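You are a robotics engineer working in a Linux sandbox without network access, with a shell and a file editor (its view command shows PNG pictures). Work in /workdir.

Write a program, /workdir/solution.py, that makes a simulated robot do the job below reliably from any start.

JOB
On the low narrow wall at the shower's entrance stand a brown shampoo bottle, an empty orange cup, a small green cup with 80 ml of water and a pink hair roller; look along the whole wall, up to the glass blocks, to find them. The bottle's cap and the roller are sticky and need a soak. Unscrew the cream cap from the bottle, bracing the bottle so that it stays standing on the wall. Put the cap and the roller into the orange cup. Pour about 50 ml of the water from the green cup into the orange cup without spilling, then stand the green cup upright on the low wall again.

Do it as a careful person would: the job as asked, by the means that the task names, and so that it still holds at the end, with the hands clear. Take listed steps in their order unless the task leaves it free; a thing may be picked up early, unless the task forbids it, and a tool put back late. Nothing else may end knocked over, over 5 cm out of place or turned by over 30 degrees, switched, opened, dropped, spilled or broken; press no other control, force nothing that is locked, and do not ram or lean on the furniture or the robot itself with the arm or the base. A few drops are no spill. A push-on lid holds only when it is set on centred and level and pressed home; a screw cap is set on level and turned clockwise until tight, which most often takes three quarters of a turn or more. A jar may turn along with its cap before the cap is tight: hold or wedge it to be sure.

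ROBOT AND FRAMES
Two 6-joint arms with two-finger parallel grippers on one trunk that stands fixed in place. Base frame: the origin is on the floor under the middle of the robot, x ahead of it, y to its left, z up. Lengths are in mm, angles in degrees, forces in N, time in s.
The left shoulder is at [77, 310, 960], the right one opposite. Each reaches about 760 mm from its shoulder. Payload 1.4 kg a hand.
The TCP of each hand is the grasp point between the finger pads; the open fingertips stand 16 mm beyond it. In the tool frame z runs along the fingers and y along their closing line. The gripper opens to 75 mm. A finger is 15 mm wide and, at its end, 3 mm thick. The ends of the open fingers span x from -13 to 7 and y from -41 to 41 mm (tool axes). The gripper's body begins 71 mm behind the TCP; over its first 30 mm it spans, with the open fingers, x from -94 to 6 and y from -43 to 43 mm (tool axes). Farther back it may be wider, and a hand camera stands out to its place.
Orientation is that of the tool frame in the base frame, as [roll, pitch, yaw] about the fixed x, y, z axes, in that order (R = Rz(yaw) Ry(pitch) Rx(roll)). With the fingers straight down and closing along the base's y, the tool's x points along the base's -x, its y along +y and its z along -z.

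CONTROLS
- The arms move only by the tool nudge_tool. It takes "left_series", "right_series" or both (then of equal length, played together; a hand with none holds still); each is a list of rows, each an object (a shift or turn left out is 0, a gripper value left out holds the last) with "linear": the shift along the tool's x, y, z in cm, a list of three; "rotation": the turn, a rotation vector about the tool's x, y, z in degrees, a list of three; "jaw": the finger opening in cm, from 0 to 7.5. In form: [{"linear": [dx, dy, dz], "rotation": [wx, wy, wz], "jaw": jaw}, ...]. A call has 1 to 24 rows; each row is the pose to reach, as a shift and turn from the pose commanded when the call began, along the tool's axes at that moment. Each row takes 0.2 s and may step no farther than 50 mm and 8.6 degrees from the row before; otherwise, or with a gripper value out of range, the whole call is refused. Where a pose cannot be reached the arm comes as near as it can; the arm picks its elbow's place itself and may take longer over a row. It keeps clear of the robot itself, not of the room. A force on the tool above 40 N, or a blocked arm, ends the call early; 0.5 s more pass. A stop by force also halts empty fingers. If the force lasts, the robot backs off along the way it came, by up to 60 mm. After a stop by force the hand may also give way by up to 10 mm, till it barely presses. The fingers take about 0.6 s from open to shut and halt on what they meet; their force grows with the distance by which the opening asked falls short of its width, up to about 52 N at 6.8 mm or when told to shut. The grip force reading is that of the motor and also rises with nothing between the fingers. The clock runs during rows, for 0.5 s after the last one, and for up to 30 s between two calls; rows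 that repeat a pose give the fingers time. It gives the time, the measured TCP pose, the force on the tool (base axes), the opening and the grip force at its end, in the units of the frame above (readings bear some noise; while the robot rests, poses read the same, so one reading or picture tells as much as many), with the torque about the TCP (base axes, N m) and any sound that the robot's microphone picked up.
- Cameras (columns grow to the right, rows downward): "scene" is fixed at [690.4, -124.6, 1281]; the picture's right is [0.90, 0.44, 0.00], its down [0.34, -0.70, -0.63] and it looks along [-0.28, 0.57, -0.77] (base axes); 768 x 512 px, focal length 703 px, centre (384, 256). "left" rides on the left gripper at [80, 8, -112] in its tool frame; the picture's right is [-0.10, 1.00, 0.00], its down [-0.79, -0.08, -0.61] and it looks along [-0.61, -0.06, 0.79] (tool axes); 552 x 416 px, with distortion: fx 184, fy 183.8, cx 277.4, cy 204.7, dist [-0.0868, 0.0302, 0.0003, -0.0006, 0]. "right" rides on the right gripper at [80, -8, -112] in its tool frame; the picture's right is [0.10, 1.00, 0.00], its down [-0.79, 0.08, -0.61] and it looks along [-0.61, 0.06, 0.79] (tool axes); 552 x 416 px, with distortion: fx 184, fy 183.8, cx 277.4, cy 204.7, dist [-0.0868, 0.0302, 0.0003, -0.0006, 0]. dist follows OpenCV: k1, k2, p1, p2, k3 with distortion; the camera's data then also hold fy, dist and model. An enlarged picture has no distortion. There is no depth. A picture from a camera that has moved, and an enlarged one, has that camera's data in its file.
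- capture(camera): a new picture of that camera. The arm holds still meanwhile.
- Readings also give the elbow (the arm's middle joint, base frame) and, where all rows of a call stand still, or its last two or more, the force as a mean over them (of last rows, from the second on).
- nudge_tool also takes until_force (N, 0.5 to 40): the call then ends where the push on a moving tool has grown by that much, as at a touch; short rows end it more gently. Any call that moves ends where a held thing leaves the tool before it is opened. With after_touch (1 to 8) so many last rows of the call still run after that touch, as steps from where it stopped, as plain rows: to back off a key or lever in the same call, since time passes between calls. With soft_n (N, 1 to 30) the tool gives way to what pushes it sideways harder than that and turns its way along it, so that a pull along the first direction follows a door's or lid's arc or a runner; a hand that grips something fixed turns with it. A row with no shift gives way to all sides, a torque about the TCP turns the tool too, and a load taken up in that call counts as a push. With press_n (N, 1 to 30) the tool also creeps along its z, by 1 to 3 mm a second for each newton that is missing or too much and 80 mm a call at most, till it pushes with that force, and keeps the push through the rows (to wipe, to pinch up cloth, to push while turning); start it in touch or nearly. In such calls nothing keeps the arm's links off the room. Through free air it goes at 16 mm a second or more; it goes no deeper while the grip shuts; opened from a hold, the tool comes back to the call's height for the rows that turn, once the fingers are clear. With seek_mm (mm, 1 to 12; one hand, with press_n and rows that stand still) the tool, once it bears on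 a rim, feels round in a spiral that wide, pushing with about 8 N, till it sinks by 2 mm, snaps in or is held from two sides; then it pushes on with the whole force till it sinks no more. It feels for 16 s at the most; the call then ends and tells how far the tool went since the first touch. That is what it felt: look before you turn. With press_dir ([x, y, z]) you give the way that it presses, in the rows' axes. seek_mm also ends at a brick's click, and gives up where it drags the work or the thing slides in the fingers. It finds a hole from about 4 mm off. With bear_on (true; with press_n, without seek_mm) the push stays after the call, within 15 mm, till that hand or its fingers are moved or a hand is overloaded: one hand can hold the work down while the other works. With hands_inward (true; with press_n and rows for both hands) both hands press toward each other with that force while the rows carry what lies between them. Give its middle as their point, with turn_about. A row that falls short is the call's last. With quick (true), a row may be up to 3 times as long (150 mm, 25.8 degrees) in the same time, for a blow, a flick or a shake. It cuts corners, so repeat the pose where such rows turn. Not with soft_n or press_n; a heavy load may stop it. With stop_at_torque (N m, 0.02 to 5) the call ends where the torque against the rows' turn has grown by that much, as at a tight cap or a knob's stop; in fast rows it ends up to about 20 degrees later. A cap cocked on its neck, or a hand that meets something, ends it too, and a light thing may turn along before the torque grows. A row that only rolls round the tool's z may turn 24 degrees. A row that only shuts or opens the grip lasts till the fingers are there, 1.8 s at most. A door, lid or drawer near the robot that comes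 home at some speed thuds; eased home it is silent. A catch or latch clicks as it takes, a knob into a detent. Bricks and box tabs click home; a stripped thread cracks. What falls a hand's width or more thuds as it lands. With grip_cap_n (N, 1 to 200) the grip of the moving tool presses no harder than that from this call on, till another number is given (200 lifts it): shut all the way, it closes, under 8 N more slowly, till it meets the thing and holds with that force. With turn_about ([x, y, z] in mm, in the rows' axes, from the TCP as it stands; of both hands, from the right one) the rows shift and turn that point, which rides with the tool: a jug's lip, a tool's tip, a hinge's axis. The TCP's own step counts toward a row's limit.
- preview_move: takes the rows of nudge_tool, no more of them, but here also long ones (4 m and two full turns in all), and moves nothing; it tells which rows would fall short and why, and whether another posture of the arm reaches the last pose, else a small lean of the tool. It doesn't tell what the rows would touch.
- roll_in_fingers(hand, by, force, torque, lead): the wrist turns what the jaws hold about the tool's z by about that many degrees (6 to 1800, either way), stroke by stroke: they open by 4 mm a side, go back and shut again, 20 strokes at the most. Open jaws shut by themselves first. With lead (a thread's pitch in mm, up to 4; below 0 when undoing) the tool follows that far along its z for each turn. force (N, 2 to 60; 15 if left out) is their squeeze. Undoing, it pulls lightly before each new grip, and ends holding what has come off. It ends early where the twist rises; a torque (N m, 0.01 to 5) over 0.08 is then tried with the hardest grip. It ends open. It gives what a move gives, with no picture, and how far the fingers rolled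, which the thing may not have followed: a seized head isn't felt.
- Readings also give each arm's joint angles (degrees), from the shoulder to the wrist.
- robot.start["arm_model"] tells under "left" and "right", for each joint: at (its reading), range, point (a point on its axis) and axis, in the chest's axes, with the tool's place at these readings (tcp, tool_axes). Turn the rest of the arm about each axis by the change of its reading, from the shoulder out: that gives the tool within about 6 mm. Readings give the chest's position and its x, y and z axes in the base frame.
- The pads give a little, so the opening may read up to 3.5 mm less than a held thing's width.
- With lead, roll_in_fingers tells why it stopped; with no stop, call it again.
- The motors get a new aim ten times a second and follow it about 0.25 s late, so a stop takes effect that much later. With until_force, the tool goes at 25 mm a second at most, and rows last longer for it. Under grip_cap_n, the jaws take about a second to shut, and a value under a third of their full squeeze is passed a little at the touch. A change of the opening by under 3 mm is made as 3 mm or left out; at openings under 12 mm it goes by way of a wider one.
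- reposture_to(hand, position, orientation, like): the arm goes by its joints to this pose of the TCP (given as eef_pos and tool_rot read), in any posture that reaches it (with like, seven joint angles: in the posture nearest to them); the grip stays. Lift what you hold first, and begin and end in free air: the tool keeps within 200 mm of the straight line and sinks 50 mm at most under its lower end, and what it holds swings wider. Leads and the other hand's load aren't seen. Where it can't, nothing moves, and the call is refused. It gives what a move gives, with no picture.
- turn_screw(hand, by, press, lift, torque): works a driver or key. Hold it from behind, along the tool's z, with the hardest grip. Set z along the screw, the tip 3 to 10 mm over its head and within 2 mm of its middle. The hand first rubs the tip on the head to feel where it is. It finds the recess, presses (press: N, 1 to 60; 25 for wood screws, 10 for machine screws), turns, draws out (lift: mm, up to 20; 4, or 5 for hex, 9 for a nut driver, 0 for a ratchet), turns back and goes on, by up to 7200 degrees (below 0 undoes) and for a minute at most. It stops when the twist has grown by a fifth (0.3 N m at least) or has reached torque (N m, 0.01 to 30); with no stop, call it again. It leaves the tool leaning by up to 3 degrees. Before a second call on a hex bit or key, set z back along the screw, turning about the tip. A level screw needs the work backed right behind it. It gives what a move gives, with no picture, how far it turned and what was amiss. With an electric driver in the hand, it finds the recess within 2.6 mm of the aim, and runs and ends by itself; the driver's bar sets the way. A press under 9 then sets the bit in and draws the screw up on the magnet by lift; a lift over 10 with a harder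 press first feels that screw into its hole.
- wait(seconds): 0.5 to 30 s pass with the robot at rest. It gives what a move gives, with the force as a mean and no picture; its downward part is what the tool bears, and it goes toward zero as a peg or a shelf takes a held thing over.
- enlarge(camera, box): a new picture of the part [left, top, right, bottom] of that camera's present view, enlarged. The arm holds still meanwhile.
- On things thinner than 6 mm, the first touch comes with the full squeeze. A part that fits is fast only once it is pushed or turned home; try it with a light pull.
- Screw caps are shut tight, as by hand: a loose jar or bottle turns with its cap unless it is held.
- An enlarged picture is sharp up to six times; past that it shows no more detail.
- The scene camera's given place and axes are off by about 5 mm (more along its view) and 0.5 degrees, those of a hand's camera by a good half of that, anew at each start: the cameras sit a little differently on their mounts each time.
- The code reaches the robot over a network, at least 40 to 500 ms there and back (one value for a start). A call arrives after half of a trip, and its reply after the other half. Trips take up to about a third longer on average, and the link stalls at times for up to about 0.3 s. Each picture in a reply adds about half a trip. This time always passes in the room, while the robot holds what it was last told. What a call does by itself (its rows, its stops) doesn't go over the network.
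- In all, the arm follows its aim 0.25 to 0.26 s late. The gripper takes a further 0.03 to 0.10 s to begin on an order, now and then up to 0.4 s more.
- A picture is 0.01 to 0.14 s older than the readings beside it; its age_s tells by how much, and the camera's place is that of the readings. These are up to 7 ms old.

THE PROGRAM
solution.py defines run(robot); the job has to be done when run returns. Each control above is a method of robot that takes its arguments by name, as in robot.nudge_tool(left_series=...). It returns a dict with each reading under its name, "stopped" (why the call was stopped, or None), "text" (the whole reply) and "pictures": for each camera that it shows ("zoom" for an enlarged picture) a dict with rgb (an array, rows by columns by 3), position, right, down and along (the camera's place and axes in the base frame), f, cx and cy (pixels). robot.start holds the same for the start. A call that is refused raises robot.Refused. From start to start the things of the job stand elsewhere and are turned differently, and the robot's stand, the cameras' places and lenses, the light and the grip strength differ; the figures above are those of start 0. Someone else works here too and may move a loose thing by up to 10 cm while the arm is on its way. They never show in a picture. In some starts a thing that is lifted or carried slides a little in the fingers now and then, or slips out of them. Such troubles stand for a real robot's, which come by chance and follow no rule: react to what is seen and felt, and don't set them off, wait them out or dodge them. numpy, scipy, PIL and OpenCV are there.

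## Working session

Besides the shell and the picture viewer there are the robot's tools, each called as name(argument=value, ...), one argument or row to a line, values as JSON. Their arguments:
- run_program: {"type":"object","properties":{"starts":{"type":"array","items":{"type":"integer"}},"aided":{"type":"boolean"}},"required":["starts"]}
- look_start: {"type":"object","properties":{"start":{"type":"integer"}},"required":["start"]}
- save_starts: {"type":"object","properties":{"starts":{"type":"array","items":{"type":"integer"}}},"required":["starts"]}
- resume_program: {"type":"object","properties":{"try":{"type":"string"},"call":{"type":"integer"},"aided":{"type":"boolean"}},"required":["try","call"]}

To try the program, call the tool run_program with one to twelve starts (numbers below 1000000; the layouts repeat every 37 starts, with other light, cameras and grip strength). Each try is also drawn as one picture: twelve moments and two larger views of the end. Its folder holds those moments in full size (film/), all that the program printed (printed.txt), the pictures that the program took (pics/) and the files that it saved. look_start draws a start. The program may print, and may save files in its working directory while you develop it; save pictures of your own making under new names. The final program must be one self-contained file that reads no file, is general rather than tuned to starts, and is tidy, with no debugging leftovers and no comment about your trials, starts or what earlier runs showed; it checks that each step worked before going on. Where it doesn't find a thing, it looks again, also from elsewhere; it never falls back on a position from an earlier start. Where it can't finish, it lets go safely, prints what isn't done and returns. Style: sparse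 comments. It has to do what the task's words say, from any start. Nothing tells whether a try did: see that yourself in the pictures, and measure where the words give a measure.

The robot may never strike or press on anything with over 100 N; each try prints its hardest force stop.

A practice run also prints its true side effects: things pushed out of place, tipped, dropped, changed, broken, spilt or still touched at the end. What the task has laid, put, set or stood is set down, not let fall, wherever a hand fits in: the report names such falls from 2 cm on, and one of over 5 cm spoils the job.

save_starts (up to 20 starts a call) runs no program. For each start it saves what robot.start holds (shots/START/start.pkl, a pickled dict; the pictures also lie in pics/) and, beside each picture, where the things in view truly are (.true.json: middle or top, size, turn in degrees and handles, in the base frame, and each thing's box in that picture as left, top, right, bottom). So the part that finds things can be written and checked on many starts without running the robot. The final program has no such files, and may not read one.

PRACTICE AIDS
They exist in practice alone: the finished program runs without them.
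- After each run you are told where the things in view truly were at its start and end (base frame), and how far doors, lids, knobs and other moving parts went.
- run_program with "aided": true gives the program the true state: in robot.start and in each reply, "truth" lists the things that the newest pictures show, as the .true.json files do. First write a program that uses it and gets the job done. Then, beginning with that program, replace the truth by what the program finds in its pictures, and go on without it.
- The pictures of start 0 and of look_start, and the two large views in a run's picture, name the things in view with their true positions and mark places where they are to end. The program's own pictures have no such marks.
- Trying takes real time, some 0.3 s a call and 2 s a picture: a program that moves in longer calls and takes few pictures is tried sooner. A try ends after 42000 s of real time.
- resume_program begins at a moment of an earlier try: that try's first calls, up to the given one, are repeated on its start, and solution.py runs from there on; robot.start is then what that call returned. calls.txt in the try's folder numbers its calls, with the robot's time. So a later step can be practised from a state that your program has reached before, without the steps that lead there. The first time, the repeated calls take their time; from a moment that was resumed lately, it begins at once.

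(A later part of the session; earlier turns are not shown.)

```bash
cd /workdir/dev; cat arm.py
```

```text
WHOLE_PICTURE = [0, 0, 552, 416]
TABLE = ((-75, -422, 797), (160, 422, 857))
CAMERA = np.array([80.0, 0, -112])
FRICTION = np.array([0.2, 0.7, 0.3, 0.3, 0.3, 0.25])
SOFTNESS = np.array([0.72, 0.72, 0.72, 5.5, 5.5, 5.5])

# What sets an arm off its readings: joint offsets, sag per N m, the shoulder's shift and its tilt.
FLAWS = np.r_[np.zeros(6), 0, 0.04, 0.04, 0.48, 1.3, 0, np.zeros(3), 0, -0.97, 0]
SPREAD = np.r_[2.4, 0.9, 0.9, 2.5, 1.3, 1.4, 0, 0.05, 0.05, 0.1, 0.5, 0, 12, 7, 3, 0.25, 0.3, 0]
DRIFT = np.r_[0, 0, 0, 0.12, 0.12, 0.12, np.zeros(6), 0.6, 0.6, 0.6, np.zeros(3)]
USUAL_TORQUES = np.array([0, 11, 3, 0.5, 0, 0])


def difference(pose, other):
    return np.r_[pose[0] - other[0], turn_of(pose[1] @ other[1].T)]


def carried(points, p, R):
    return points @ np.swapaxes(R, -1, -2) + p[..., None, :]


def nearest(X, points, radius):
    """Distances to the nearest of some balls; infinite where they are too far to matter."""
    return cKDTree(points).query(X, distance_upper_bound=radius + 80)[0] - radius


def chained(stops):
    return np.vstack([np.linspace(a, b, int(np.abs(b - a).max() / 1.5) + 2) for a, b in itertools.pairwise(stops)])


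def explore(start, goal, free, low, high):
    """A path of angles, found by growing random trees from both ends till they meet; or None."""
    chance, trees = np.random.default_rng(0), ([[start]], [[goal]])
    for trial in range(250):
        target = np.clip(start + chance.random() * (goal - start) + chance.normal(size=6) * 35, low, high)
        branches = []
        for tree in trees[::1 if trial % 2 else -1]:
            branch = min(tree, key=lambda stops: np.abs(stops[-1] - target).sum())
            path = chained([branch[-1], target])
            steps = np.argmin(np.r_[free(path), False])
            target = path[max(steps - 1, 0)]
            branches.append(branch + [target])
            if steps > 2:
                tree.append(branches[-1])
        if steps == len(path):
            first, second = branches[::1 if trial % 2 else -1]
            stops = list(chained(first + second[-2::-1])[:-1]) + [goal]
            for _ in range(40):
                i, j = sorted(chance.integers(len(stops), size=2))
                cut = chained([stops[i], stops[j]])
                if j > i + 2 and free(cut).all():
                    stops[i:j + 1] = cut
            return np.array(stops)
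    return None


class Arm:
    """An arm that learns from its camera where it truly is. q are its angles as read; poses are true ones."""

    def __init__(self, robot, room, side):
        self.robot, self.room, self.side = robot, room, side
        self.chain = Chain(robot.start["arm_model"][side], np.array(robot.start["chest position"]))
        self.flaws, self.doubt = FLAWS.copy(), np.diag(SPREAD ** 2)
        self.mount, self.droop, self.slack = np.zeros(3), np.zeros(6), 0.0
        self.held, self.held_match, self.mount_match = None, None, 0.6
        self.load, self.push, self.width, self.way_out, self.parked = 0.0, 0.0, 0.0, None, False
        self.read(robot.start)
        self.order = self.chain.forward(self.q)[:2]
        room.arms.append(self)

    def read(self, reply):
        R = Rotation.from_euler("xyz", reply[self.side + "_tool_rot"], degrees=True).as_matrix()
        self.q = self.chain.inverse(np.array(reply[self.side + "_eef_pos"]), R)
        self.opening = reply[self.side + "_opening"]
        self.force = np.array(reply[self.side + "_contact_force"])
        return reply

    def bend(self, q, flaws):
        return flaws[:6] + flaws[6:12] * (self.chain.torques(q, self.load) - USUAL_TORQUES) - self.slack * np.eye(6)[0]

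    def place(self, q=None, flaws=None):
        q, flaws = self.q if q is None else q, self.flaws if flaws is None else flaws
        p, R = self.chain.forward(q + self.bend(q, flaws))[:2]
        tilt = turn(flaws[15:])
        return (p - self.chain.base) @ tilt.T + self.chain.base + flaws[12:15], tilt @ R

    def solve(self, p, R):
        tilt = turn(self.flaws[15:])
        q = self.chain.inverse((p - self.chain.base - self.flaws[12:15]) @ tilt + self.chain.base, tilt.T @ R)
        return q - self.bend(q - self.bend(q, self.flaws), self.flaws)

    def slopes(self, pose_of):
        pose = pose_of(self.flaws)
        return np.column_stack([difference(pose_of(self.flaws + step), pose) * 100 for step in np.eye(len(FLAWS)) / 100])

    def vagueness(self):
        """How far the hand may be from where it is thought to be (mm)."""
        A = self.slopes(lambda flaws: self.place(flaws=flaws))[:3]
        return np.sqrt(np.trace(A @ self.doubt @ A.T))

    def learn(self, pose_of, seen, noise):
        before = self.flaws
        for _ in range(3):
            A = self.slopes(pose_of)
            gain = self.doubt @ A.T @ np.linalg.inv(A @ self.doubt @ A.T + noise)
            self.flaws = before + gain @ (difference(seen, pose_of(self.flaws)) + A @ (self.flaws - before))
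        self.doubt = self.doubt - gain @ A @ self.doubt

    def picture(self, box=WHOLE_PICTURE):
        """The hand camera's view, placed in the tool frame."""
        view = View(self.robot.enlarge(camera=self.side, box=box)["pictures"]["zoom"])
        p, R = self.chain.forward(self.q)[:2]
        view.p, view.R = (view.p - p) @ R + self.mount, R.T @ view.R
        return view

    def closeup(self, points):
        """An enlarged view of the points, placed in the room."""
        whole = self.look()[0]
        view, (p, R) = self.picture(whole.frame(points)), self.place()
        for solid in hand_solids(self.opening):
            view.paint(view.free, solid, 0, 5)
        view.p, view.R = p + R @ view.p, R @ view.R
        return view

    def calibrate(self):
        """Find how the camera sits on its mount from where the open fingertips show."""
        view = self.picture([180, 130, 375, 277])
        view.paint(view.free, grid((-94, 6.5), (-70, 70), (-90, -37)), 0)
        fingers = Thing("fingers", np.zeros(3), parts=finger_outlines(self.opening))
        (match,), _ = fit(view, [fingers], [[4, 4, 4, 0, 0, 0]], reaches=(8, 6, 4, 3, 2, 2))
        if match.share > self.mount_match:
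            self.mount, self.mount_match = self.mount - fingers.p, match.share

    def check_held(self, view):
        """See how the held thing lies in the fingers, and mask it."""
        thing = self.held.copy()
        (self.held_match,), _ = fit(view, [thing], [[8, 2, 8, 3, 8, 3]], reaches=(10, 6, 4, 3, 2, 2))
        if sound(self.held_match):
            self.held = thing
        for _, solid in self.held.solids():
            view.paint(view.free, solid, 0, 5)

    def look(self):
        """Correct the arm's model and the things' places by a picture; returns it and the things' matches."""
        view, room = self.picture(), self.room
        for solid in hand_solids(self.opening):
            view.paint(view.free, solid, 0, 5)
        if self.held:
            self.check_held(view)
        offset, axes = view.p, view.R

        def camera(flaws):
            p, R = self.place(flaws=flaws)
            return p + R @ offset, R @ axes

        def settle_view():
            view.p, view.R = camera(self.flaws)
            A = self.slopes(camera)
            return A @ self.doubt @ A.T

        self.doubt = self.doubt + np.diag(DRIFT ** 2)
        spread = settle_view()
        room.mask(view, [arm for arm in room.arms if arm is not self])
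        lines = view.align(room.R, (4, 2, 1, 0.6, 0.4) if np.trace(spread[3:, 3:]) > 1 else (1, 0.6, 0.4))
        noise = np.eye(6) * 1e6
        noise[3:, 3:] = np.linalg.inv(lines + 0.1 * np.eye(3)) + 0.02 * np.eye(3)
        self.learn(camera, (view.p, view.R), noise)
        spread = settle_view()

        things = [thing.copy() for thing in room.things.values()]
        reach = np.sqrt(np.trace(spread[:3, :3]))
        if reach > 4:
            shifts = grid(*[np.linspace(-2.2 * reach, 2.2 * reach, 13)] * 3)
            score = sum(resemblance(view, thing.name, thing.p - shifts) for thing in things)
            view.p = view.p + shifts[np.argmax(score - 0.01 * (shifts ** 2).sum(1) / reach ** 2)]
        for reaches in (12, 8, 5, 3, 2), (3, 2, 2):
            if things:
                matches, noise = fit(view, things, [standing(thing, 2) for thing in things], room.things.values(),
                                     4 * spread, reaches)
                things = [thing for thing, match in zip(things, matches) if sound(match)]
        if things:
            self.learn(camera, (view.p, view.R), noise)
        settle_view()
        matches = {}
        for name, known in room.things.items():
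            thing = known.copy()
            (matches[name],), _ = fit(view, [thing], [standing(thing, 2)], room.things.values(), reaches=(5, 3, 2, 2))
            if sound(matches[name]) and matches[name].hits > 30:
                room.things[name] = thing
        return view, matches

    def hand(self, opening, thin):
        return hand_points(5 * round((self.opening if opening is None else opening) / 5))[::thin]

    def cloud(self, q, opening=None, thin=1):
        """Centres and radii of balls that make up the hand, what it holds, and the links."""
        points = self.hand(opening, thin)
        if self.held:
            points = np.vstack([points, surface(self.held)[::thin]])
        centres, radii = self.chain.links(q + self.bend(q, self.flaws))
        centres = (centres - self.chain.base) @ turn(self.flaws[15:]).T + self.chain.base + self.flaws[12:15]
        return np.concatenate([carried(points, *self.place(q)), centres], -2), np.r_[np.zeros(len(points)), radii - 3]

    def as_read(self, q, opening=None, thin=1):
        """Points of the fingers and of the hand's body, and the links' balls, where the readings have them."""
        points = self.hand(opening, thin)
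        X = carried(points, *self.chain.forward(q)[:2])
        return X[..., points[:, 2] > -62, :], X[..., points[:, 2] <= -62, :], *self.chain.links(q)

    def ease(self, q):
        """By how much the angles keep off the joints' ends (degrees) and the robot's own table (about as many)."""
        centres, radii = self.chain.links(q)
        hand = carried(self.hand(75, 12), *self.chain.forward(q)[:2])
        table = np.minimum((box_distance(centres, *TABLE) - radii).min(-1), box_distance(hand, *TABLE).min(-1) - 16)
        return np.minimum(self.chain.leeway(q), (table - 2) / 2)

    def clearance(self, q, opening=None, thin=1, **spare):
        X, radii = self.cloud(q, opening, thin)
        gap = (self.room.distance(X, spare) - radii).min(-1)
        for arm in self.room.arms:
            if arm is not self:
                Y, reach = arm.cloud(arm.q)
                apart = np.minimum(nearest(X, Y[reach == 0], 3), nearest(X, Y[reach > 0], 39)) - radii
                gap = np.minimum.reduce([gap, apart.min(-1), self.berth(arm, q, opening, thin)])
        return gap

    def berth(self, other, q, opening, thin):
        """How far the robot's own guard is from halting the arms. It goes by the readings and lets fingers meet."""
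        fingers, body, centres, radii = self.as_read(q, opening, thin)
        its_fingers, its_body, its_centres, _ = other.as_read(other.q)
        its_hand = np.vstack([its_fingers, its_body])
        gap = lambda X, hand: np.minimum(nearest(X, hand, 0), nearest(X, its_centres, 42))
        gaps = gap(fingers, its_body), gap(body, its_hand), gap(centres, its_hand) - radii
        return np.concatenate(gaps, -1).min(-1) - self.room.guard

    def nudge(self, rows, **options):
        reply = self.robot.nudge_tool(**{self.side + "_series": rows}, **options)
        for arm in self.room.arms:
            arm.read(reply)
            if reply["stopped"]:
                arm.order, arm.droop, arm.push = arm.chain.forward(arm.q)[:2], np.zeros(6), 0.0
        self.parked = False
        if reply["stopped"]:
            raise Trouble(f"the {self.side} arm was stopped: {reply['stopped']}")
        return reply

    def rows(self, orders):
        (p0, R0), (p, R) = self.order, self.chain.forward(orders)[:2]
        turns = turn_of(R0.T @ R)
        for before, after in itertools.pairwise(turns):
            if np.linalg.norm(after - before) > 180:
                after -= 360 * unit(after)
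        return [{"linear": shift.tolist(), "rotation": vector.tolist()} for shift, vector in zip((p - p0) @ R0 / 10, turns)]

    def allowed(self, path):
        """Whether the robot would run the whole path of angles."""
        stops = path[np.unique(np.linspace(0, len(path) - 1, 24).astype(int))] + self.droop
        return "short" not in self.robot.preview_move(**{self.side + "_series": self.rows(stops)})["text"]

    def send(self, goals):
        """One call through the goals, with the orders leading each joint by what its friction takes."""
        gap = self.chain.inverse(*self.order) - self.q
        lead = np.clip(gap - self.droop, -FRICTION, FRICTION)
        self.droop, orders = gap - lead, []
        for step, goal in zip(np.diff(np.vstack([self.q, goals]), axis=0), goals):
            lead = np.clip(lead + 10 * step, -FRICTION, FRICTION)
            self.slack = np.clip(self.slack + step[0], -0.15, 0.15)
            orders.append(goal + lead + self.droop)
        leap = difference(self.chain.forward(orders[0]), self.order)
        if np.linalg.norm(leap[:3]) > 45 or np.linalg.norm(leap[3:]) > 8.4:
            self.command(np.linspace(self.q + gap, orders[0], 13)[1:])
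        self.command(np.array(orders))
        if self.held and not self.grips():
            raise Trouble(f"the {self.held.name} slipped from the fingers")

    def command(self, orders):
        reply = self.nudge(self.rows(orders))
        if "out of reach" in reply["text"]:
            self.order = self.chain.forward(self.q + self.droop)[:2]
            self.room.guard += 4 * ("other arm" in reply["text"])
            raise Trouble(f"the {self.side} arm fell short of its goal")
        self.order = self.chain.forward(orders[-1])[:2]
        if np.abs(orders[-1] - self.q - self.droop).max() > 7:
            raise Trouble(f"something holds the {self.side} arm back")

    def grips(self):
        return self.opening > self.width - 5

    def follow(self, path, pace):
        """Run along a path of angles, by at most pace mm a row, starting and ending softly."""
        p, R = self.chain.forward(path)[:2]
        turns = np.linalg.norm(turn_of(R[1:] @ R[:-1].transpose(0, 2, 1)), axis=1)
        run = np.r_[0, np.cumsum(np.maximum(np.linalg.norm(np.diff(p, axis=0), axis=1), 5 * turns) / pace + 1e-6)]
        calls = int(run[-1] / 14) + 1
        t = np.linspace(0, 1, int(1.5 * run[-1] / calls) + 4)[1:]
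        for k in range(calls):
            at = (k + t * t * (3 - 2 * t)) * run[-1] / calls
            self.send(np.column_stack([np.interp(at, run, angles) for angles in path.T]))

    def straight(self, start, end, long_way=False):
        """Angles along the straight way between two poses."""
        twist = difference(end, start)
        if long_way:
            twist[3:] *= 1 - 360 / max(np.linalg.norm(twist[3:]), 1)
        t = np.linspace(0, 1, int(max(np.linalg.norm(twist[:3]), 3 * np.linalg.norm(twist[3:])) / 10) + 3)[:, None]
        return self.solve(start[0] + t * twist[:3],
                          Rotation.from_rotvec(t * twist[3:], degrees=True).as_matrix() @ start[1])

    def sweep(self, places, turns, pace):
        self.follow(np.vstack([self.q, self.solve(places, turns)[1:]]), pace)

    def upright_at(self, foot, R):
        """The tool pose near R that has the held thing upright, with its foot there."""
        R = turn(np.degrees(np.cross(R @ self.held.R[:, 2], UP))) @ R
        return foot - R @ self.held.p, R

    def line(self, p, R, pace=10, within=None):
        """Go straight to a pose, and correct what is left till it is within so many mm."""
        self.follow(self.straight(self.place(), (p, R)), pace)
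        for _ in range(4 if within else 0):
            miss = difference((p, R), self.place())
            if np.linalg.norm(miss[:3]) < within and np.linalg.norm(miss[3:]) < within:
                break
            self.send(np.tile(self.solve(p, R), (2, 1)))

    def rise(self, height, **options):
        p, R = self.place()
        self.line(p + height * UP, R, **options)

    def give(self, force, q=None):
        """By how much the soft joints give to a downward force (N) on the hand."""
        q = self.q if q is None else q
        return SOFTNESS * (self.chain.torques(q, force / 9.81) - self.chain.torques(q, 0))

    def strain(self, angles):
        self.send(self.q + np.linspace(0.125, 1, 8)[:, None] * angles)

    def bear_down(self, force):
        self.strain(self.give(force - self.push))
        self.push = force

    def keeps_upright(self):
        return self.held is not None and self.held.name not in ("cap", "roller")

    def ways(self, goal):
        """Plain paths to the goal: direct, or up, across and down. What the hand holds stays upright."""
        start, end = self.place(), self.place(goal)
        for inward, rise in itertools.product((0, 25, 50), (None, 0, 20, 45, 80, 130)):
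            stops = [] if rise is None else [
                (np.r_[p[:2], max(start[0][2], end[0][2]) + rise] + inward * self.room.R[:, 1], R) for p, R in (start, end)]
            legs = list(itertools.pairwise([start, *stops, end]))
            if not self.keeps_upright():
                yield chained([self.q, *(self.solve(*stop) for stop in stops), goal])
            for long_way in (False, True) if self.keeps_upright() else ():
                yield np.vstack([self.straight(a, b, long_way and i == len(legs) // 2) for i, (a, b) in enumerate(legs)])

    def route(self, goal):
        ends = np.array([self.q, goal])
        near, eased = self.clearance(ends, thin=2), min(1, self.ease(ends).min() - 1)

        def free(path, margin):
            apart = np.abs(path[:, None] - ends).max(-1)
            good = self.ease(path) > eased
            if good.any():
                wanted = np.minimum(margin, (near - 3 + 0.6 * apart[good]).min(1))
                good[good] = self.clearance(path[good], thin=2) > wanted
            return good

        def options(margin):
            for path in self.ways(goal):
                if np.abs(np.diff(path, axis=0)).max() < 15 and all(free(path[k::4], margin).all() for k in (2, 0)):
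                    yield path
            if not self.keeps_upright():
                yield explore(self.q, goal, lambda q: free(q, margin), self.chain.low, self.chain.high)

        paths = (path for margin in np.array([18, 8]) + self.vagueness() for path in options(margin))
        return next((path for path in paths if path is not None and self.allowed(path)), None)

    def travel(self, goals, marks=None, pace=28):
        """Go to a goal, or to the best of several that there is a clear way to; returns its index."""
        for k in [...] if marks is None else np.argsort(-marks)[:6]:
            path = self.route(goals[k])
            if path is not None:
                break
        else:
            raise NoWay(f"there is no clear way for the {self.side} arm")
        if not self.held:
            self.droop = np.zeros(6)
        self.follow(path, pace)
        self.doubt = self.doubt + np.diag(DRIFT ** 2) * min(4, np.abs(path[-1] - path[0]).sum() / 40)
        return k

    def jaw(self, opening, force=200):
        self.nudge([{"jaw": opening / 10}] * 3, grip_cap_n=force)
        return self.opening
```

```bash
cd /workdir/dev; cat plan.py
```

```text
HEADINGS = np.arange(0.0, 360, 10)
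CAP_FOOT = 164.6
CAP_GRIP = 182.0
HOVER = 6.0
STEEPEN = 0.4
GAP = 11.0
PRESS = 4.5
OVERSHOOT = 9.0

# Least marks to ask of a plan, and what settling for them counts in shifts.
MARGINS = (7, 0), (3.5, 2), (0.5, 6)

# Ways to hold the bottle, the firmest first: pitch, height, and how far the grasp point stays short of its axis.
STANCES = ((10, 95, 14), (10, 110, 20), (15, 95, 20), (20, 80, 20), (15, 110, 22), (20, 95, 24), (15, 122, 27),
           (20, 110, 27), (20, 120, 28), (22, 126, 30), (25, 130, 31), (28, 134, 32))

# Height of the grasp point, open and shut width of the fingers, their force, the mass, and the pitches that suit.
Grip = collections.namedtuple("Grip", "height opening width force mass pitches")
PITCHES = (90, 80, 100, 70, 110, 60, 120, 50, 130, 40, 30)
GRIPS = {"orange": Grip(80, 75, 66, 12, 0.05, PITCHES), "green": Grip(46, 75, 58, 20, 0.1, PITCHES),
         "bottle": Grip(180, 52, 31, 45, 0.28, PITCHES[:-1]),
         "roller": Grip(62, 58, 37, 15, 0.02, (90, 82, 98, 74, 106)), "cap": Grip(21, 50, 31, 20, 0.0, PITCHES[:5])}
BY_FLAT_SIDES, BY_NARROW_SIDES = Grip(132, 60, 41, 25, 0.28, PITCHES), Grip(136, 75, 68, 25, 0.28, PITCHES)

Grasp = collections.namedtuple("Grasp", "arm grip heading pitch")
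Shift = collections.namedtuple("Shift", "mark grasp goal yaw lift turn_at")


def grips(thing, cap_tight):
    """Ways to take a thing: the grip, its headings, and what counts against it."""
    ways = [(GRIPS[thing.name], HEADINGS, 0)]
    if thing.name == "bottle":
        lengthwise = bearing(thing.R[:, 0]) + np.array([0, 180])
        ways = ways[:cap_tight] + [(BY_FLAT_SIDES, lengthwise, 2), (BY_NARROW_SIDES, lengthwise + 90, 8)]
    return ways


def among(room, *things):
    return supposing(room, things={**room.things, **{thing.name: thing for thing in things}})


def without(room, name):
    return supposing(room, things={key: thing for key, thing in room.things.items() if key != name})


def alone(arm):
    return supposing(arm.room, arms=[arm])


def holding(thing, arm, grip, heading, pitch):
    return supposing(arm, held=thing.into(thing.p + grip.height * UP, aim(heading, pitch)), opening=grip.width)


def backed(p, R, back, steepen=0.0):
    """A pose on the way in, that far back along the fingers, which there point down by more (degrees per mm)."""
    R = R @ turn([0, steepen * back, 0])
    return p - back * R[..., 2], R


def rate(arm, stages, opening, **spare):
    """Marks for sets of tool poses (p, R), all of which the hand has to take; below 0 they won't do."""
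    angles = [arm.solve(np.broadcast_to(p, R.shape[:-1]), R) for p, R in stages]
    marks = np.min([arm.ease(q) for q in angles], 0) - 3
    ease, gap = marks.copy(), np.full(marks.shape, 18.0)
    for q in angles:
        good = marks > 0
        if good.any():
            gap[good] = np.minimum(gap[good], arm.clearance(q[good], opening, **spare) - 3)
            marks[good] = np.minimum(gap[good], 2 * ease[good])
    return np.where(marks > 0, marks + 0.1 * np.minimum(ease, 20), -1)


def rate_grasps(thing, arm, grip, headings, pitch):
    p, R = thing.p + grip.height * UP, aim(headings, pitch)
    with among(arm.room, thing), supposing(arm, held=None), alone(arm):
        return rate(arm, [backed(p, R, back) for back in (0, 25, 55)] + [(p + 25 * UP, R)], grip.opening,
                    **{thing.name: 14}, wall=8 * (thing.name == "cap"))


def shift_poses(start, shift, yaw, turn_at):
    """Tool poses that shift a thing and turn it about the upright on the given part of the way."""
    t = np.linspace(0, 1, int(max(np.linalg.norm(shift) / 12, abs(yaw) / 5)) + 3)
    turned = ramp(t, *turn_at) * yaw
    return start[0] + t[:, None] * shift, Rotation.from_rotvec(turned[:, None] * UP, degrees=True).as_matrix() @ start[1]


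def in_between(room, thing, goal):
    ends = sorted([room.along(thing), room.along(goal)])
    return [other for other in room.things.values() if other.name != thing.name and ends[0] < room.along(other) < ends[1]]


def plan_shift(room, goal, yaws, least):
    """The best way to take a thing to its goal, as low over the wall as may be, turning it by one of the yaws."""
    thing, choices = room.things[goal.name], []
    lift = max([HOVER] + [SIZES[other.name][3] + 15 for other in in_between(room, thing, goal)])
    for arm, (grip, headings, drawback) in itertools.product(room.arms, grips(thing, room.cap_tight)):
        headings, pitches = grid(headings, grip.pitches).T
        first = rate_grasps(thing, arm, grip, headings, pitches)
        headings, pitches, first = (values[first > least] for values in (headings, pitches, first))
        for yaw in yaws if len(first) else ():
            marks = np.minimum(first, rate_grasps(thing.moved(goal.p, yaw), arm, grip, headings + yaw, pitches))
            choices += [Shift(mark - abs(pitch - 90) / 20 - abs(yaw) / 40 - drawback, Grasp(arm, grip, heading, pitch),
                              goal, yaw, lift, None) for mark, heading, pitch in zip(marks, headings, pitches) if mark > least]
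    drops = np.arange(0, lift - HOVER, 15)[:, None] * UP
    for choice in sorted(choices, key=lambda choice: -choice.mark)[:25]:
        arm, grip, heading, pitch = choice.grasp
        start = thing.p + (grip.height + lift) * UP, aim(heading, pitch)
        for turn_at in (0, 1), (0.5, 1), (0, 0.5), (0.3, 0.7):
            p, R = shift_poses(start, goal.p - thing.p, choice.yaw, turn_at)
            path = arm.solve(np.vstack([p, p[0] - drops, p[-1] - drops]), np.vstack([R, R[[0, -1]].repeat(len(drops), 0)]))
            with without(room, thing.name), holding(thing, *choice.grasp), alone(arm):
                gaps = arm.clearance(path, wall=10)
            if arm.ease(path).min() > 2 and gaps.min() > min(3, gaps[0] - 0.5):
                return choice._replace(turn_at=turn_at)
    return None


def make_room(room, site, gaps, before=None, between=GAP):
    """New places that leave gaps on both sides of the site, with so many things toward the wall's free end."""
    others = sorted((thing for thing in room.things.values() if thing.name != site.name), key=room.along)
    if before is None:
        before = sum(room.along(thing) < room.along(room.things[site.name]) for thing in others)
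    goals = []
    for side, row, gap in zip((-1, 1), (others[:before][::-1], others[before:]), gaps):
        edge = np.max(side * room.local(surface(site))[:, 0]) + gap
        for thing in row:
            extent = side * (room.local(surface(thing))[:, 0] - room.along(thing))
            u = edge + extent.max()
            if side * room.along(thing) > u - 4:
                break
            if u > (225 if side < 0 else 205):
                return None
            goals.insert(0, thing.moved(room.spot(side * u, -8)))
            edge = u + extent.max() + between
    return goals


def astray(thing, home):
    return np.linalg.norm(thing.p - home.p) > 41 or abs(wrap(bearing(thing.R[:, 0]) - bearing(home.R[:, 0]))) > 23


def effort(room, homes, goals):
    """What it takes to bring things to the goals, and home again. Lifting one over another counts most."""
    total = 0
    for k, goal in enumerate(goals):
        thing = room.things[goal.name]
        with among(room, *goals[:k]):
            total += 1 + np.linalg.norm(goal.p - thing.p) / 200 + 7 * bool(in_between(room, thing, goal))
        total += astray(goal, homes.get(goal.name, goal))
    return total


def cheapest_first(choices):
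    """The (least mark, goals, ...) of choices (effort, goals, ...); small margins count as more effort."""
    distinct = {(np.array([goal.p for goal in choice[1]]).tobytes(), *choice[2:]): choice for choice in choices}
    ranked = [(choice[0] + extra, least, *choice[1:]) for choice in distinct.values() for least, extra in MARGINS]
    return [choice[1:] for choice in sorted(ranked, key=lambda choice: choice[0])]


def plan_shifts(room, goals, yaws, least):
    """Shifts to all the goals, one after the other; yaws are those of the last. None if one can't be done."""
    shifts = []
    for goal in goals:
        free = {"green": (0, -40, 40, -80, 80), "roller": (0, -40, 40)}.get(goal.name, (0,))
        with among(room, *goals[:len(shifts)]):
            shifts.append(plan_shift(room, goal, (yaws if goal is goals[-1] else None) or free, least))
        if shifts[-1] is None:
            return None
    return shifts


def plan_stroke(turner, bottle, least):
    """Sweep, pitch and first heading of a wide counter-clockwise turn that the hand can give the cap."""
    p, choices = bottle.p + CAP_GRIP * UP, []
    for pitch in 90, 100, 110, 80:
        marks = rate(turner, [backed(p, aim(HEADINGS, pitch), back) for back in (0, 30)], 42, bottle=14)
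        runs = np.minimum.accumulate([np.roll(marks, -n) for n in range(13)])
        runs[:3] = 0
        worth = np.where(runs > least, np.arange(13)[:, None] + np.minimum(runs, 8), 0) - abs(pitch - 90) / 8
        steps, first = np.unravel_index(worth.argmax(), worth.shape)
        choices.append((worth.max(), 10 * steps, pitch, HEADINGS[first]))
    return max(choices)[1:]


def brace_pose(bottle, heading, pitch, height, short):
    p = bottle.p + np.multiply.outer(height, UP) - aim(heading, 0)[..., 2] * np.asarray(short)[..., None]
    return p, aim(heading, pitch)


def plan_brace(holder, turner, bottle, headings, least):
    """A stance for holding the bottle by its flat sides while the other hand turns the cap, or None."""
    choices = np.array([(heading, *stance) for stance in STANCES for heading in headings])
    p, R = brace_pose(bottle, *choices.T)
    with without(holder.room, "bottle"), alone(holder):
        marks = rate(holder, [backed(p, R, back, STEEPEN) for back in (0, 25, 55)], 62)
    q = holder.solve(p, R)
    marks[holder.ease(q + holder.give(PRESS, q)) < 1.5] = -1
    order = np.argsort(np.arange(len(marks)) // len(headings) / 2 - np.minimum(marks, 10))
    for k in order[marks[order] > least][:4]:
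        placed = bottle.moved(bottle.p, wrap(choices[k, 0] - bearing(bottle.R[:, 0]), 180))
        with supposing(holder, q=holder.solve(p[k], R[k]), opening=40), among(holder.room, placed):
            if plan_stroke(turner, placed, 3 + least / 2)[0] >= 35 + 5 * least:
                return tuple(choices[k])
    return None


def plan_opening(room, homes, enough):
    """The shifts, as few and short as may be, that let both hands at the bottle; then the holder and its stance."""
    bottle, choices = room.things["bottle"], []
    for holder, turner in room.arms, room.arms[::-1]:
        heading = bearing(bottle.p - holder.chain.base)
        heading += wrap(bearing(bottle.R[:, 0]) - heading, 180)
        for offsets in [0], [-3, 3], [-6, 6]:
            stance = plan_brace(holder, turner, bottle, heading + np.array(offsets), enough)
            if stance:
                return [], holder, stance
        for u in range(-200, 200, 12):
            offset = (room.spot(u, 10) - holder.chain.base)[:2]
            site = bottle.moved(room.spot(u, 10), wrap(bearing(offset) - bearing(bottle.R[:, 0]), 180))
            for gap, before, between in itertools.product((GAP, 35, 60, 95), range(4), (GAP, 25, 60)):
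                goals = make_room(room, site, (gap, GAP), before, between) if 400 < np.linalg.norm(offset) < 690 else None
                if goals is not None:
                    choices.append((effort(room, homes, goals + [site]), goals + [site], u, holder, turner))

    @functools.cache
    def suits(u, holder, turner, least):
        with supposing(room, things={}):
            return stance_at(bottle.moved(room.spot(u, 10)), holder, turner, least)

    def stance_at(site, holder, turner, least):
        return plan_brace(holder, turner, site, bearing(site.p - holder.chain.base) + np.arange(-25, 26, 5), max(least, 2))

    for least, goals, u, holder, turner in cheapest_first(choices):
        with among(room, *goals):
            stance = suits(u, holder, turner, least) and stance_at(goals[-1], holder, turner, least)
        shifts = stance and plan_shifts(room, goals, [wrap(stance[0] - bearing(bottle.R[:, 0]), 180)], least)
        if shifts:
            return shifts, holder, stance
    raise Trouble("there is no place where both hands get at the bottle")


def plan_return(room, homes, name):
    """Shifts that bring a thing back, as near to its old place and bearing as the hand gets with ease."""
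    thing, (u, v, _), choices = room.things[name], room.local(homes[name].p), []
    yaw = wrap(bearing(homes[name].R[:, 0]) - bearing(thing.R[:, 0]))
    before = sum(room.along(other) < u for other in room.things.values() if other is not thing)
    for short, off in itertools.product((0, -15, 15, -26, 26, 35), (0, -10, 10, -19, 19) if name == "bottle" else [0]):
        site = thing.moved(room.spot(u - short, np.clip(v, -6, 6)), yaw + off)
        for goals in make_room(room, site, (GAP, GAP)), make_room(room, site, (GAP, GAP), before):
            if goals is not None and not astray(site, homes[name]):
                goals.append(site)
                choices.append((effort(room, homes, goals) + abs(short) / 30 + abs(off) / 15, goals, yaw + off))
    for least, goals, yaw in cheapest_first(choices):
        shifts = plan_shifts(room, goals, [yaw], least)
        if shifts:
            return shifts
    return []


def plan_access(room, homes, name, plan):
    """Shifts that take a thing's neighbours far enough off for the plan to be made, and that plan."""
    options = (make_room(room, room.things[name], gaps) for gaps in itertools.product((0, 30, 50, 75), (0, 45, 65, 90)))
    for least, goals in cheapest_first([(effort(room, homes, goals), goals) for goals in options if goals is not None]):
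        with among(room, *goals):
            found = plan(least)
        shifts = plan_shifts(room, goals, None, least) if found else None
        if shifts is not None:
            return shifts, found
    raise Trouble(f"no hand gets from the {name} to the orange cup")


def plan_dip(arm, floor, leans):
    """Marks and tool poses that bring the held thing as near to that floor in the orange cup as the fingers fit."""
    cup, opening, heights = arm.room.things["orange"], arm.opening + 6, np.arange(150, 50, -2.0)
    held, plans = surface(arm.held), []
    points = np.vstack([hand_points(5 * round(opening / 5)), held])
    for lean in leans:
        pitch = np.degrees(np.arctan2(-arm.held.R[2, 2], -arm.held.R[0, 2])) + lean
        R, choices = aim(0, pitch), []
        lowest = heights + (held @ R[2]).min()
        for aside in 0, -3, -6:
            gaps = cup.distance(cup.p + heights[:, None, None] * UP + [aside, 0, 0] + points @ R.T).min(1)
            k = max(np.argmin(np.r_[(gaps > 2.5) & (lowest > floor), False]) - 1, 0)
            choices.append((lowest[k] - aside / 4, aside, heights[k], max(112 - lowest[k], 40)))
        fall, aside, height, rise = min(choices)
        p, R = cup.p + height * UP + aside * aim(HEADINGS, 0)[..., 2], aim(HEADINGS, pitch)
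        with without(arm.room, cup.name), alone(arm):
            marks = rate(arm, [(p + k * rise * UP, R) for k in (0, 0.5, 1)], opening)
        worth = np.minimum(marks, 10) - (fall - floor) / 4 - abs(lean) / 1.5
        plans += [(worth[k], p[k], R[k], rise) for k in np.flatnonzero(marks > 0)]
    return plans


def water(level, tilt=0.0):
    """Millilitres in the green cup under a level that, with the cup tilted, meets its lowest side at that height."""
    z = np.arange(3.5, 60, 0.25)
    radius = 21.6 + 0.085 * z
    reach = 21.6 + 0.085 * level - (level - z) / np.tan(np.radians(tilt + 1e-6))
    angle = 2 * np.arccos(np.clip(reach / radius, -1, 1))
    return np.sum(radius ** 2 * (angle - np.sin(angle))) / 8000


def tilt_to_keep(volume):
    return next((tilt for tilt in np.arange(0, 76, 0.25) if water(60, tilt) <= volume), 76.0)


def pour_tilts(first, last):
    """Row by row, a brisk tip past the last tilt and back; a slow stream would run down the cup's outside."""
    down = np.r_[np.arange(first + 6, last - 7, 7), last + np.linspace(-4, OVERSHOOT, 7)]
    down = np.minimum(down, first + 7 * np.arange(1, len(down) + 1))
    return np.r_[down, np.arange(down[-1] - 6, first, -7), first]


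def pour_poses(held, cup, R, toward, tilts):
    """Tool poses that tip the held cup from upright (R) with its lip just over the other cup's rim."""
    lip = held.p + 60 * held.R[:, 2] + 29.9 * toward @ R
    inset = np.interp(tilts, (0, 27, 45, 70), (-8, 17, 24, 28))
    slope = np.radians(tilts + 5)
    rise = np.maximum((inset * np.cos(slope) + 5) / np.sin(slope), np.interp(tilts, (0, 60), (20, 4)))
    turns = Rotation.from_rotvec(tilts[:, None] * np.cross(UP, toward), degrees=True).as_matrix() @ R
    return cup.p + (95 + np.minimum(rise, 68))[:, None] * UP + (inset - 34)[:, None] * toward - turns @ lip, turns


def nearest_grasp(marks, heading, least):
    marks = np.where(marks > least, np.minimum(marks, 12) - np.abs(wrap(HEADINGS - heading)) / 40, -99)
    return marks.max(), HEADINGS[marks.argmax()]


def plan_pour(room, tilt, least):
    """The grasp on the green cup, the heading for pouring, and 0 to tip the cup ahead or 180 to tip it back."""
    green, grip, cup, choices = room.things["green"], GRIPS["green"], room.things["orange"], []
    tilts = np.linspace(0, tilt + OVERSHOOT + 2, 7)
    for arm, pitch in itertools.product(room.arms, grip.pitches):
        first = rate_grasps(green, arm, grip, HEADINGS, pitch)
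        for way in (0, 180) if first.max() > least else ():
            with without(room, "green"), holding(green, arm, grip, 0, pitch), alone(arm):
                poses = [pour_poses(arm.held, cup, aim(heading, pitch), aim(heading + way, 0)[:, 2], tilts)
                         for heading in HEADINGS]
                marks = rate(arm, zip(*(np.swapaxes(part, 0, 1) for part in zip(*poses))), None, orange=10)
            for k in np.flatnonzero(marks > least):
                mark, heading = nearest_grasp(first, HEADINGS[k], least)
                choices.append((mark + min(marks[k], 12), Grasp(arm, grip, heading, pitch), HEADINGS[k], way))
    return max(choices, key=lambda choice: choice[0])[1:] if choices else None


def plan_drop(room, name, floor, least):
    """A grasp on a thing with which it can be lowered into the orange cup, or None."""
    thing, grip, choices = room.things[name], GRIPS[name], []
    for arm, pitch in itertools.product(room.arms, grip.pitches):
        first = rate_grasps(thing, arm, grip, HEADINGS, pitch)
        if first.max() > least:
            with without(room, name), holding(thing, arm, grip, 0, pitch):
                dips = plan_dip(arm, floor, [0])
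            for dip, _, R, _ in dips:
                mark, heading = nearest_grasp(first, bearing(R[:, 1]) - 90, least)
                choices.append((mark + dip, Grasp(arm, grip, heading, pitch)))
    return max(choices, key=lambda choice: choice[0])[1] if choices else None


def plan_stand(arm, near, R, opening):
    """Marks, feet and tool axes for standing the held thing on a free part of the wall, if may be near that place."""
    u, yaws = grid(np.arange(-220, 201, 10), np.arange(-180, 180, 15)).T
    feet = arm.room.spot(u, -3)
    R = Rotation.from_rotvec(yaws[:, None] * UP, degrees=True).as_matrix() @ arm.upright_at(near, R)[1]
    p = feet - R @ arm.held.p
    with alone(arm):
        marks = rate(arm, [(p + height * UP, R) for height in (HOVER, 25)], None, wall=10)
        with supposing(arm, held=None):
            marks = np.minimum(marks, rate(arm, [backed(p, R, back) for back in (0, 25, 55)], opening))
    worth = np.minimum(marks, 10) - np.linalg.norm(feet - near, axis=1) / 15 - np.abs(yaws) / 40
    return worth[marks > 0], feet[marks > 0], R[marks > 0]
```

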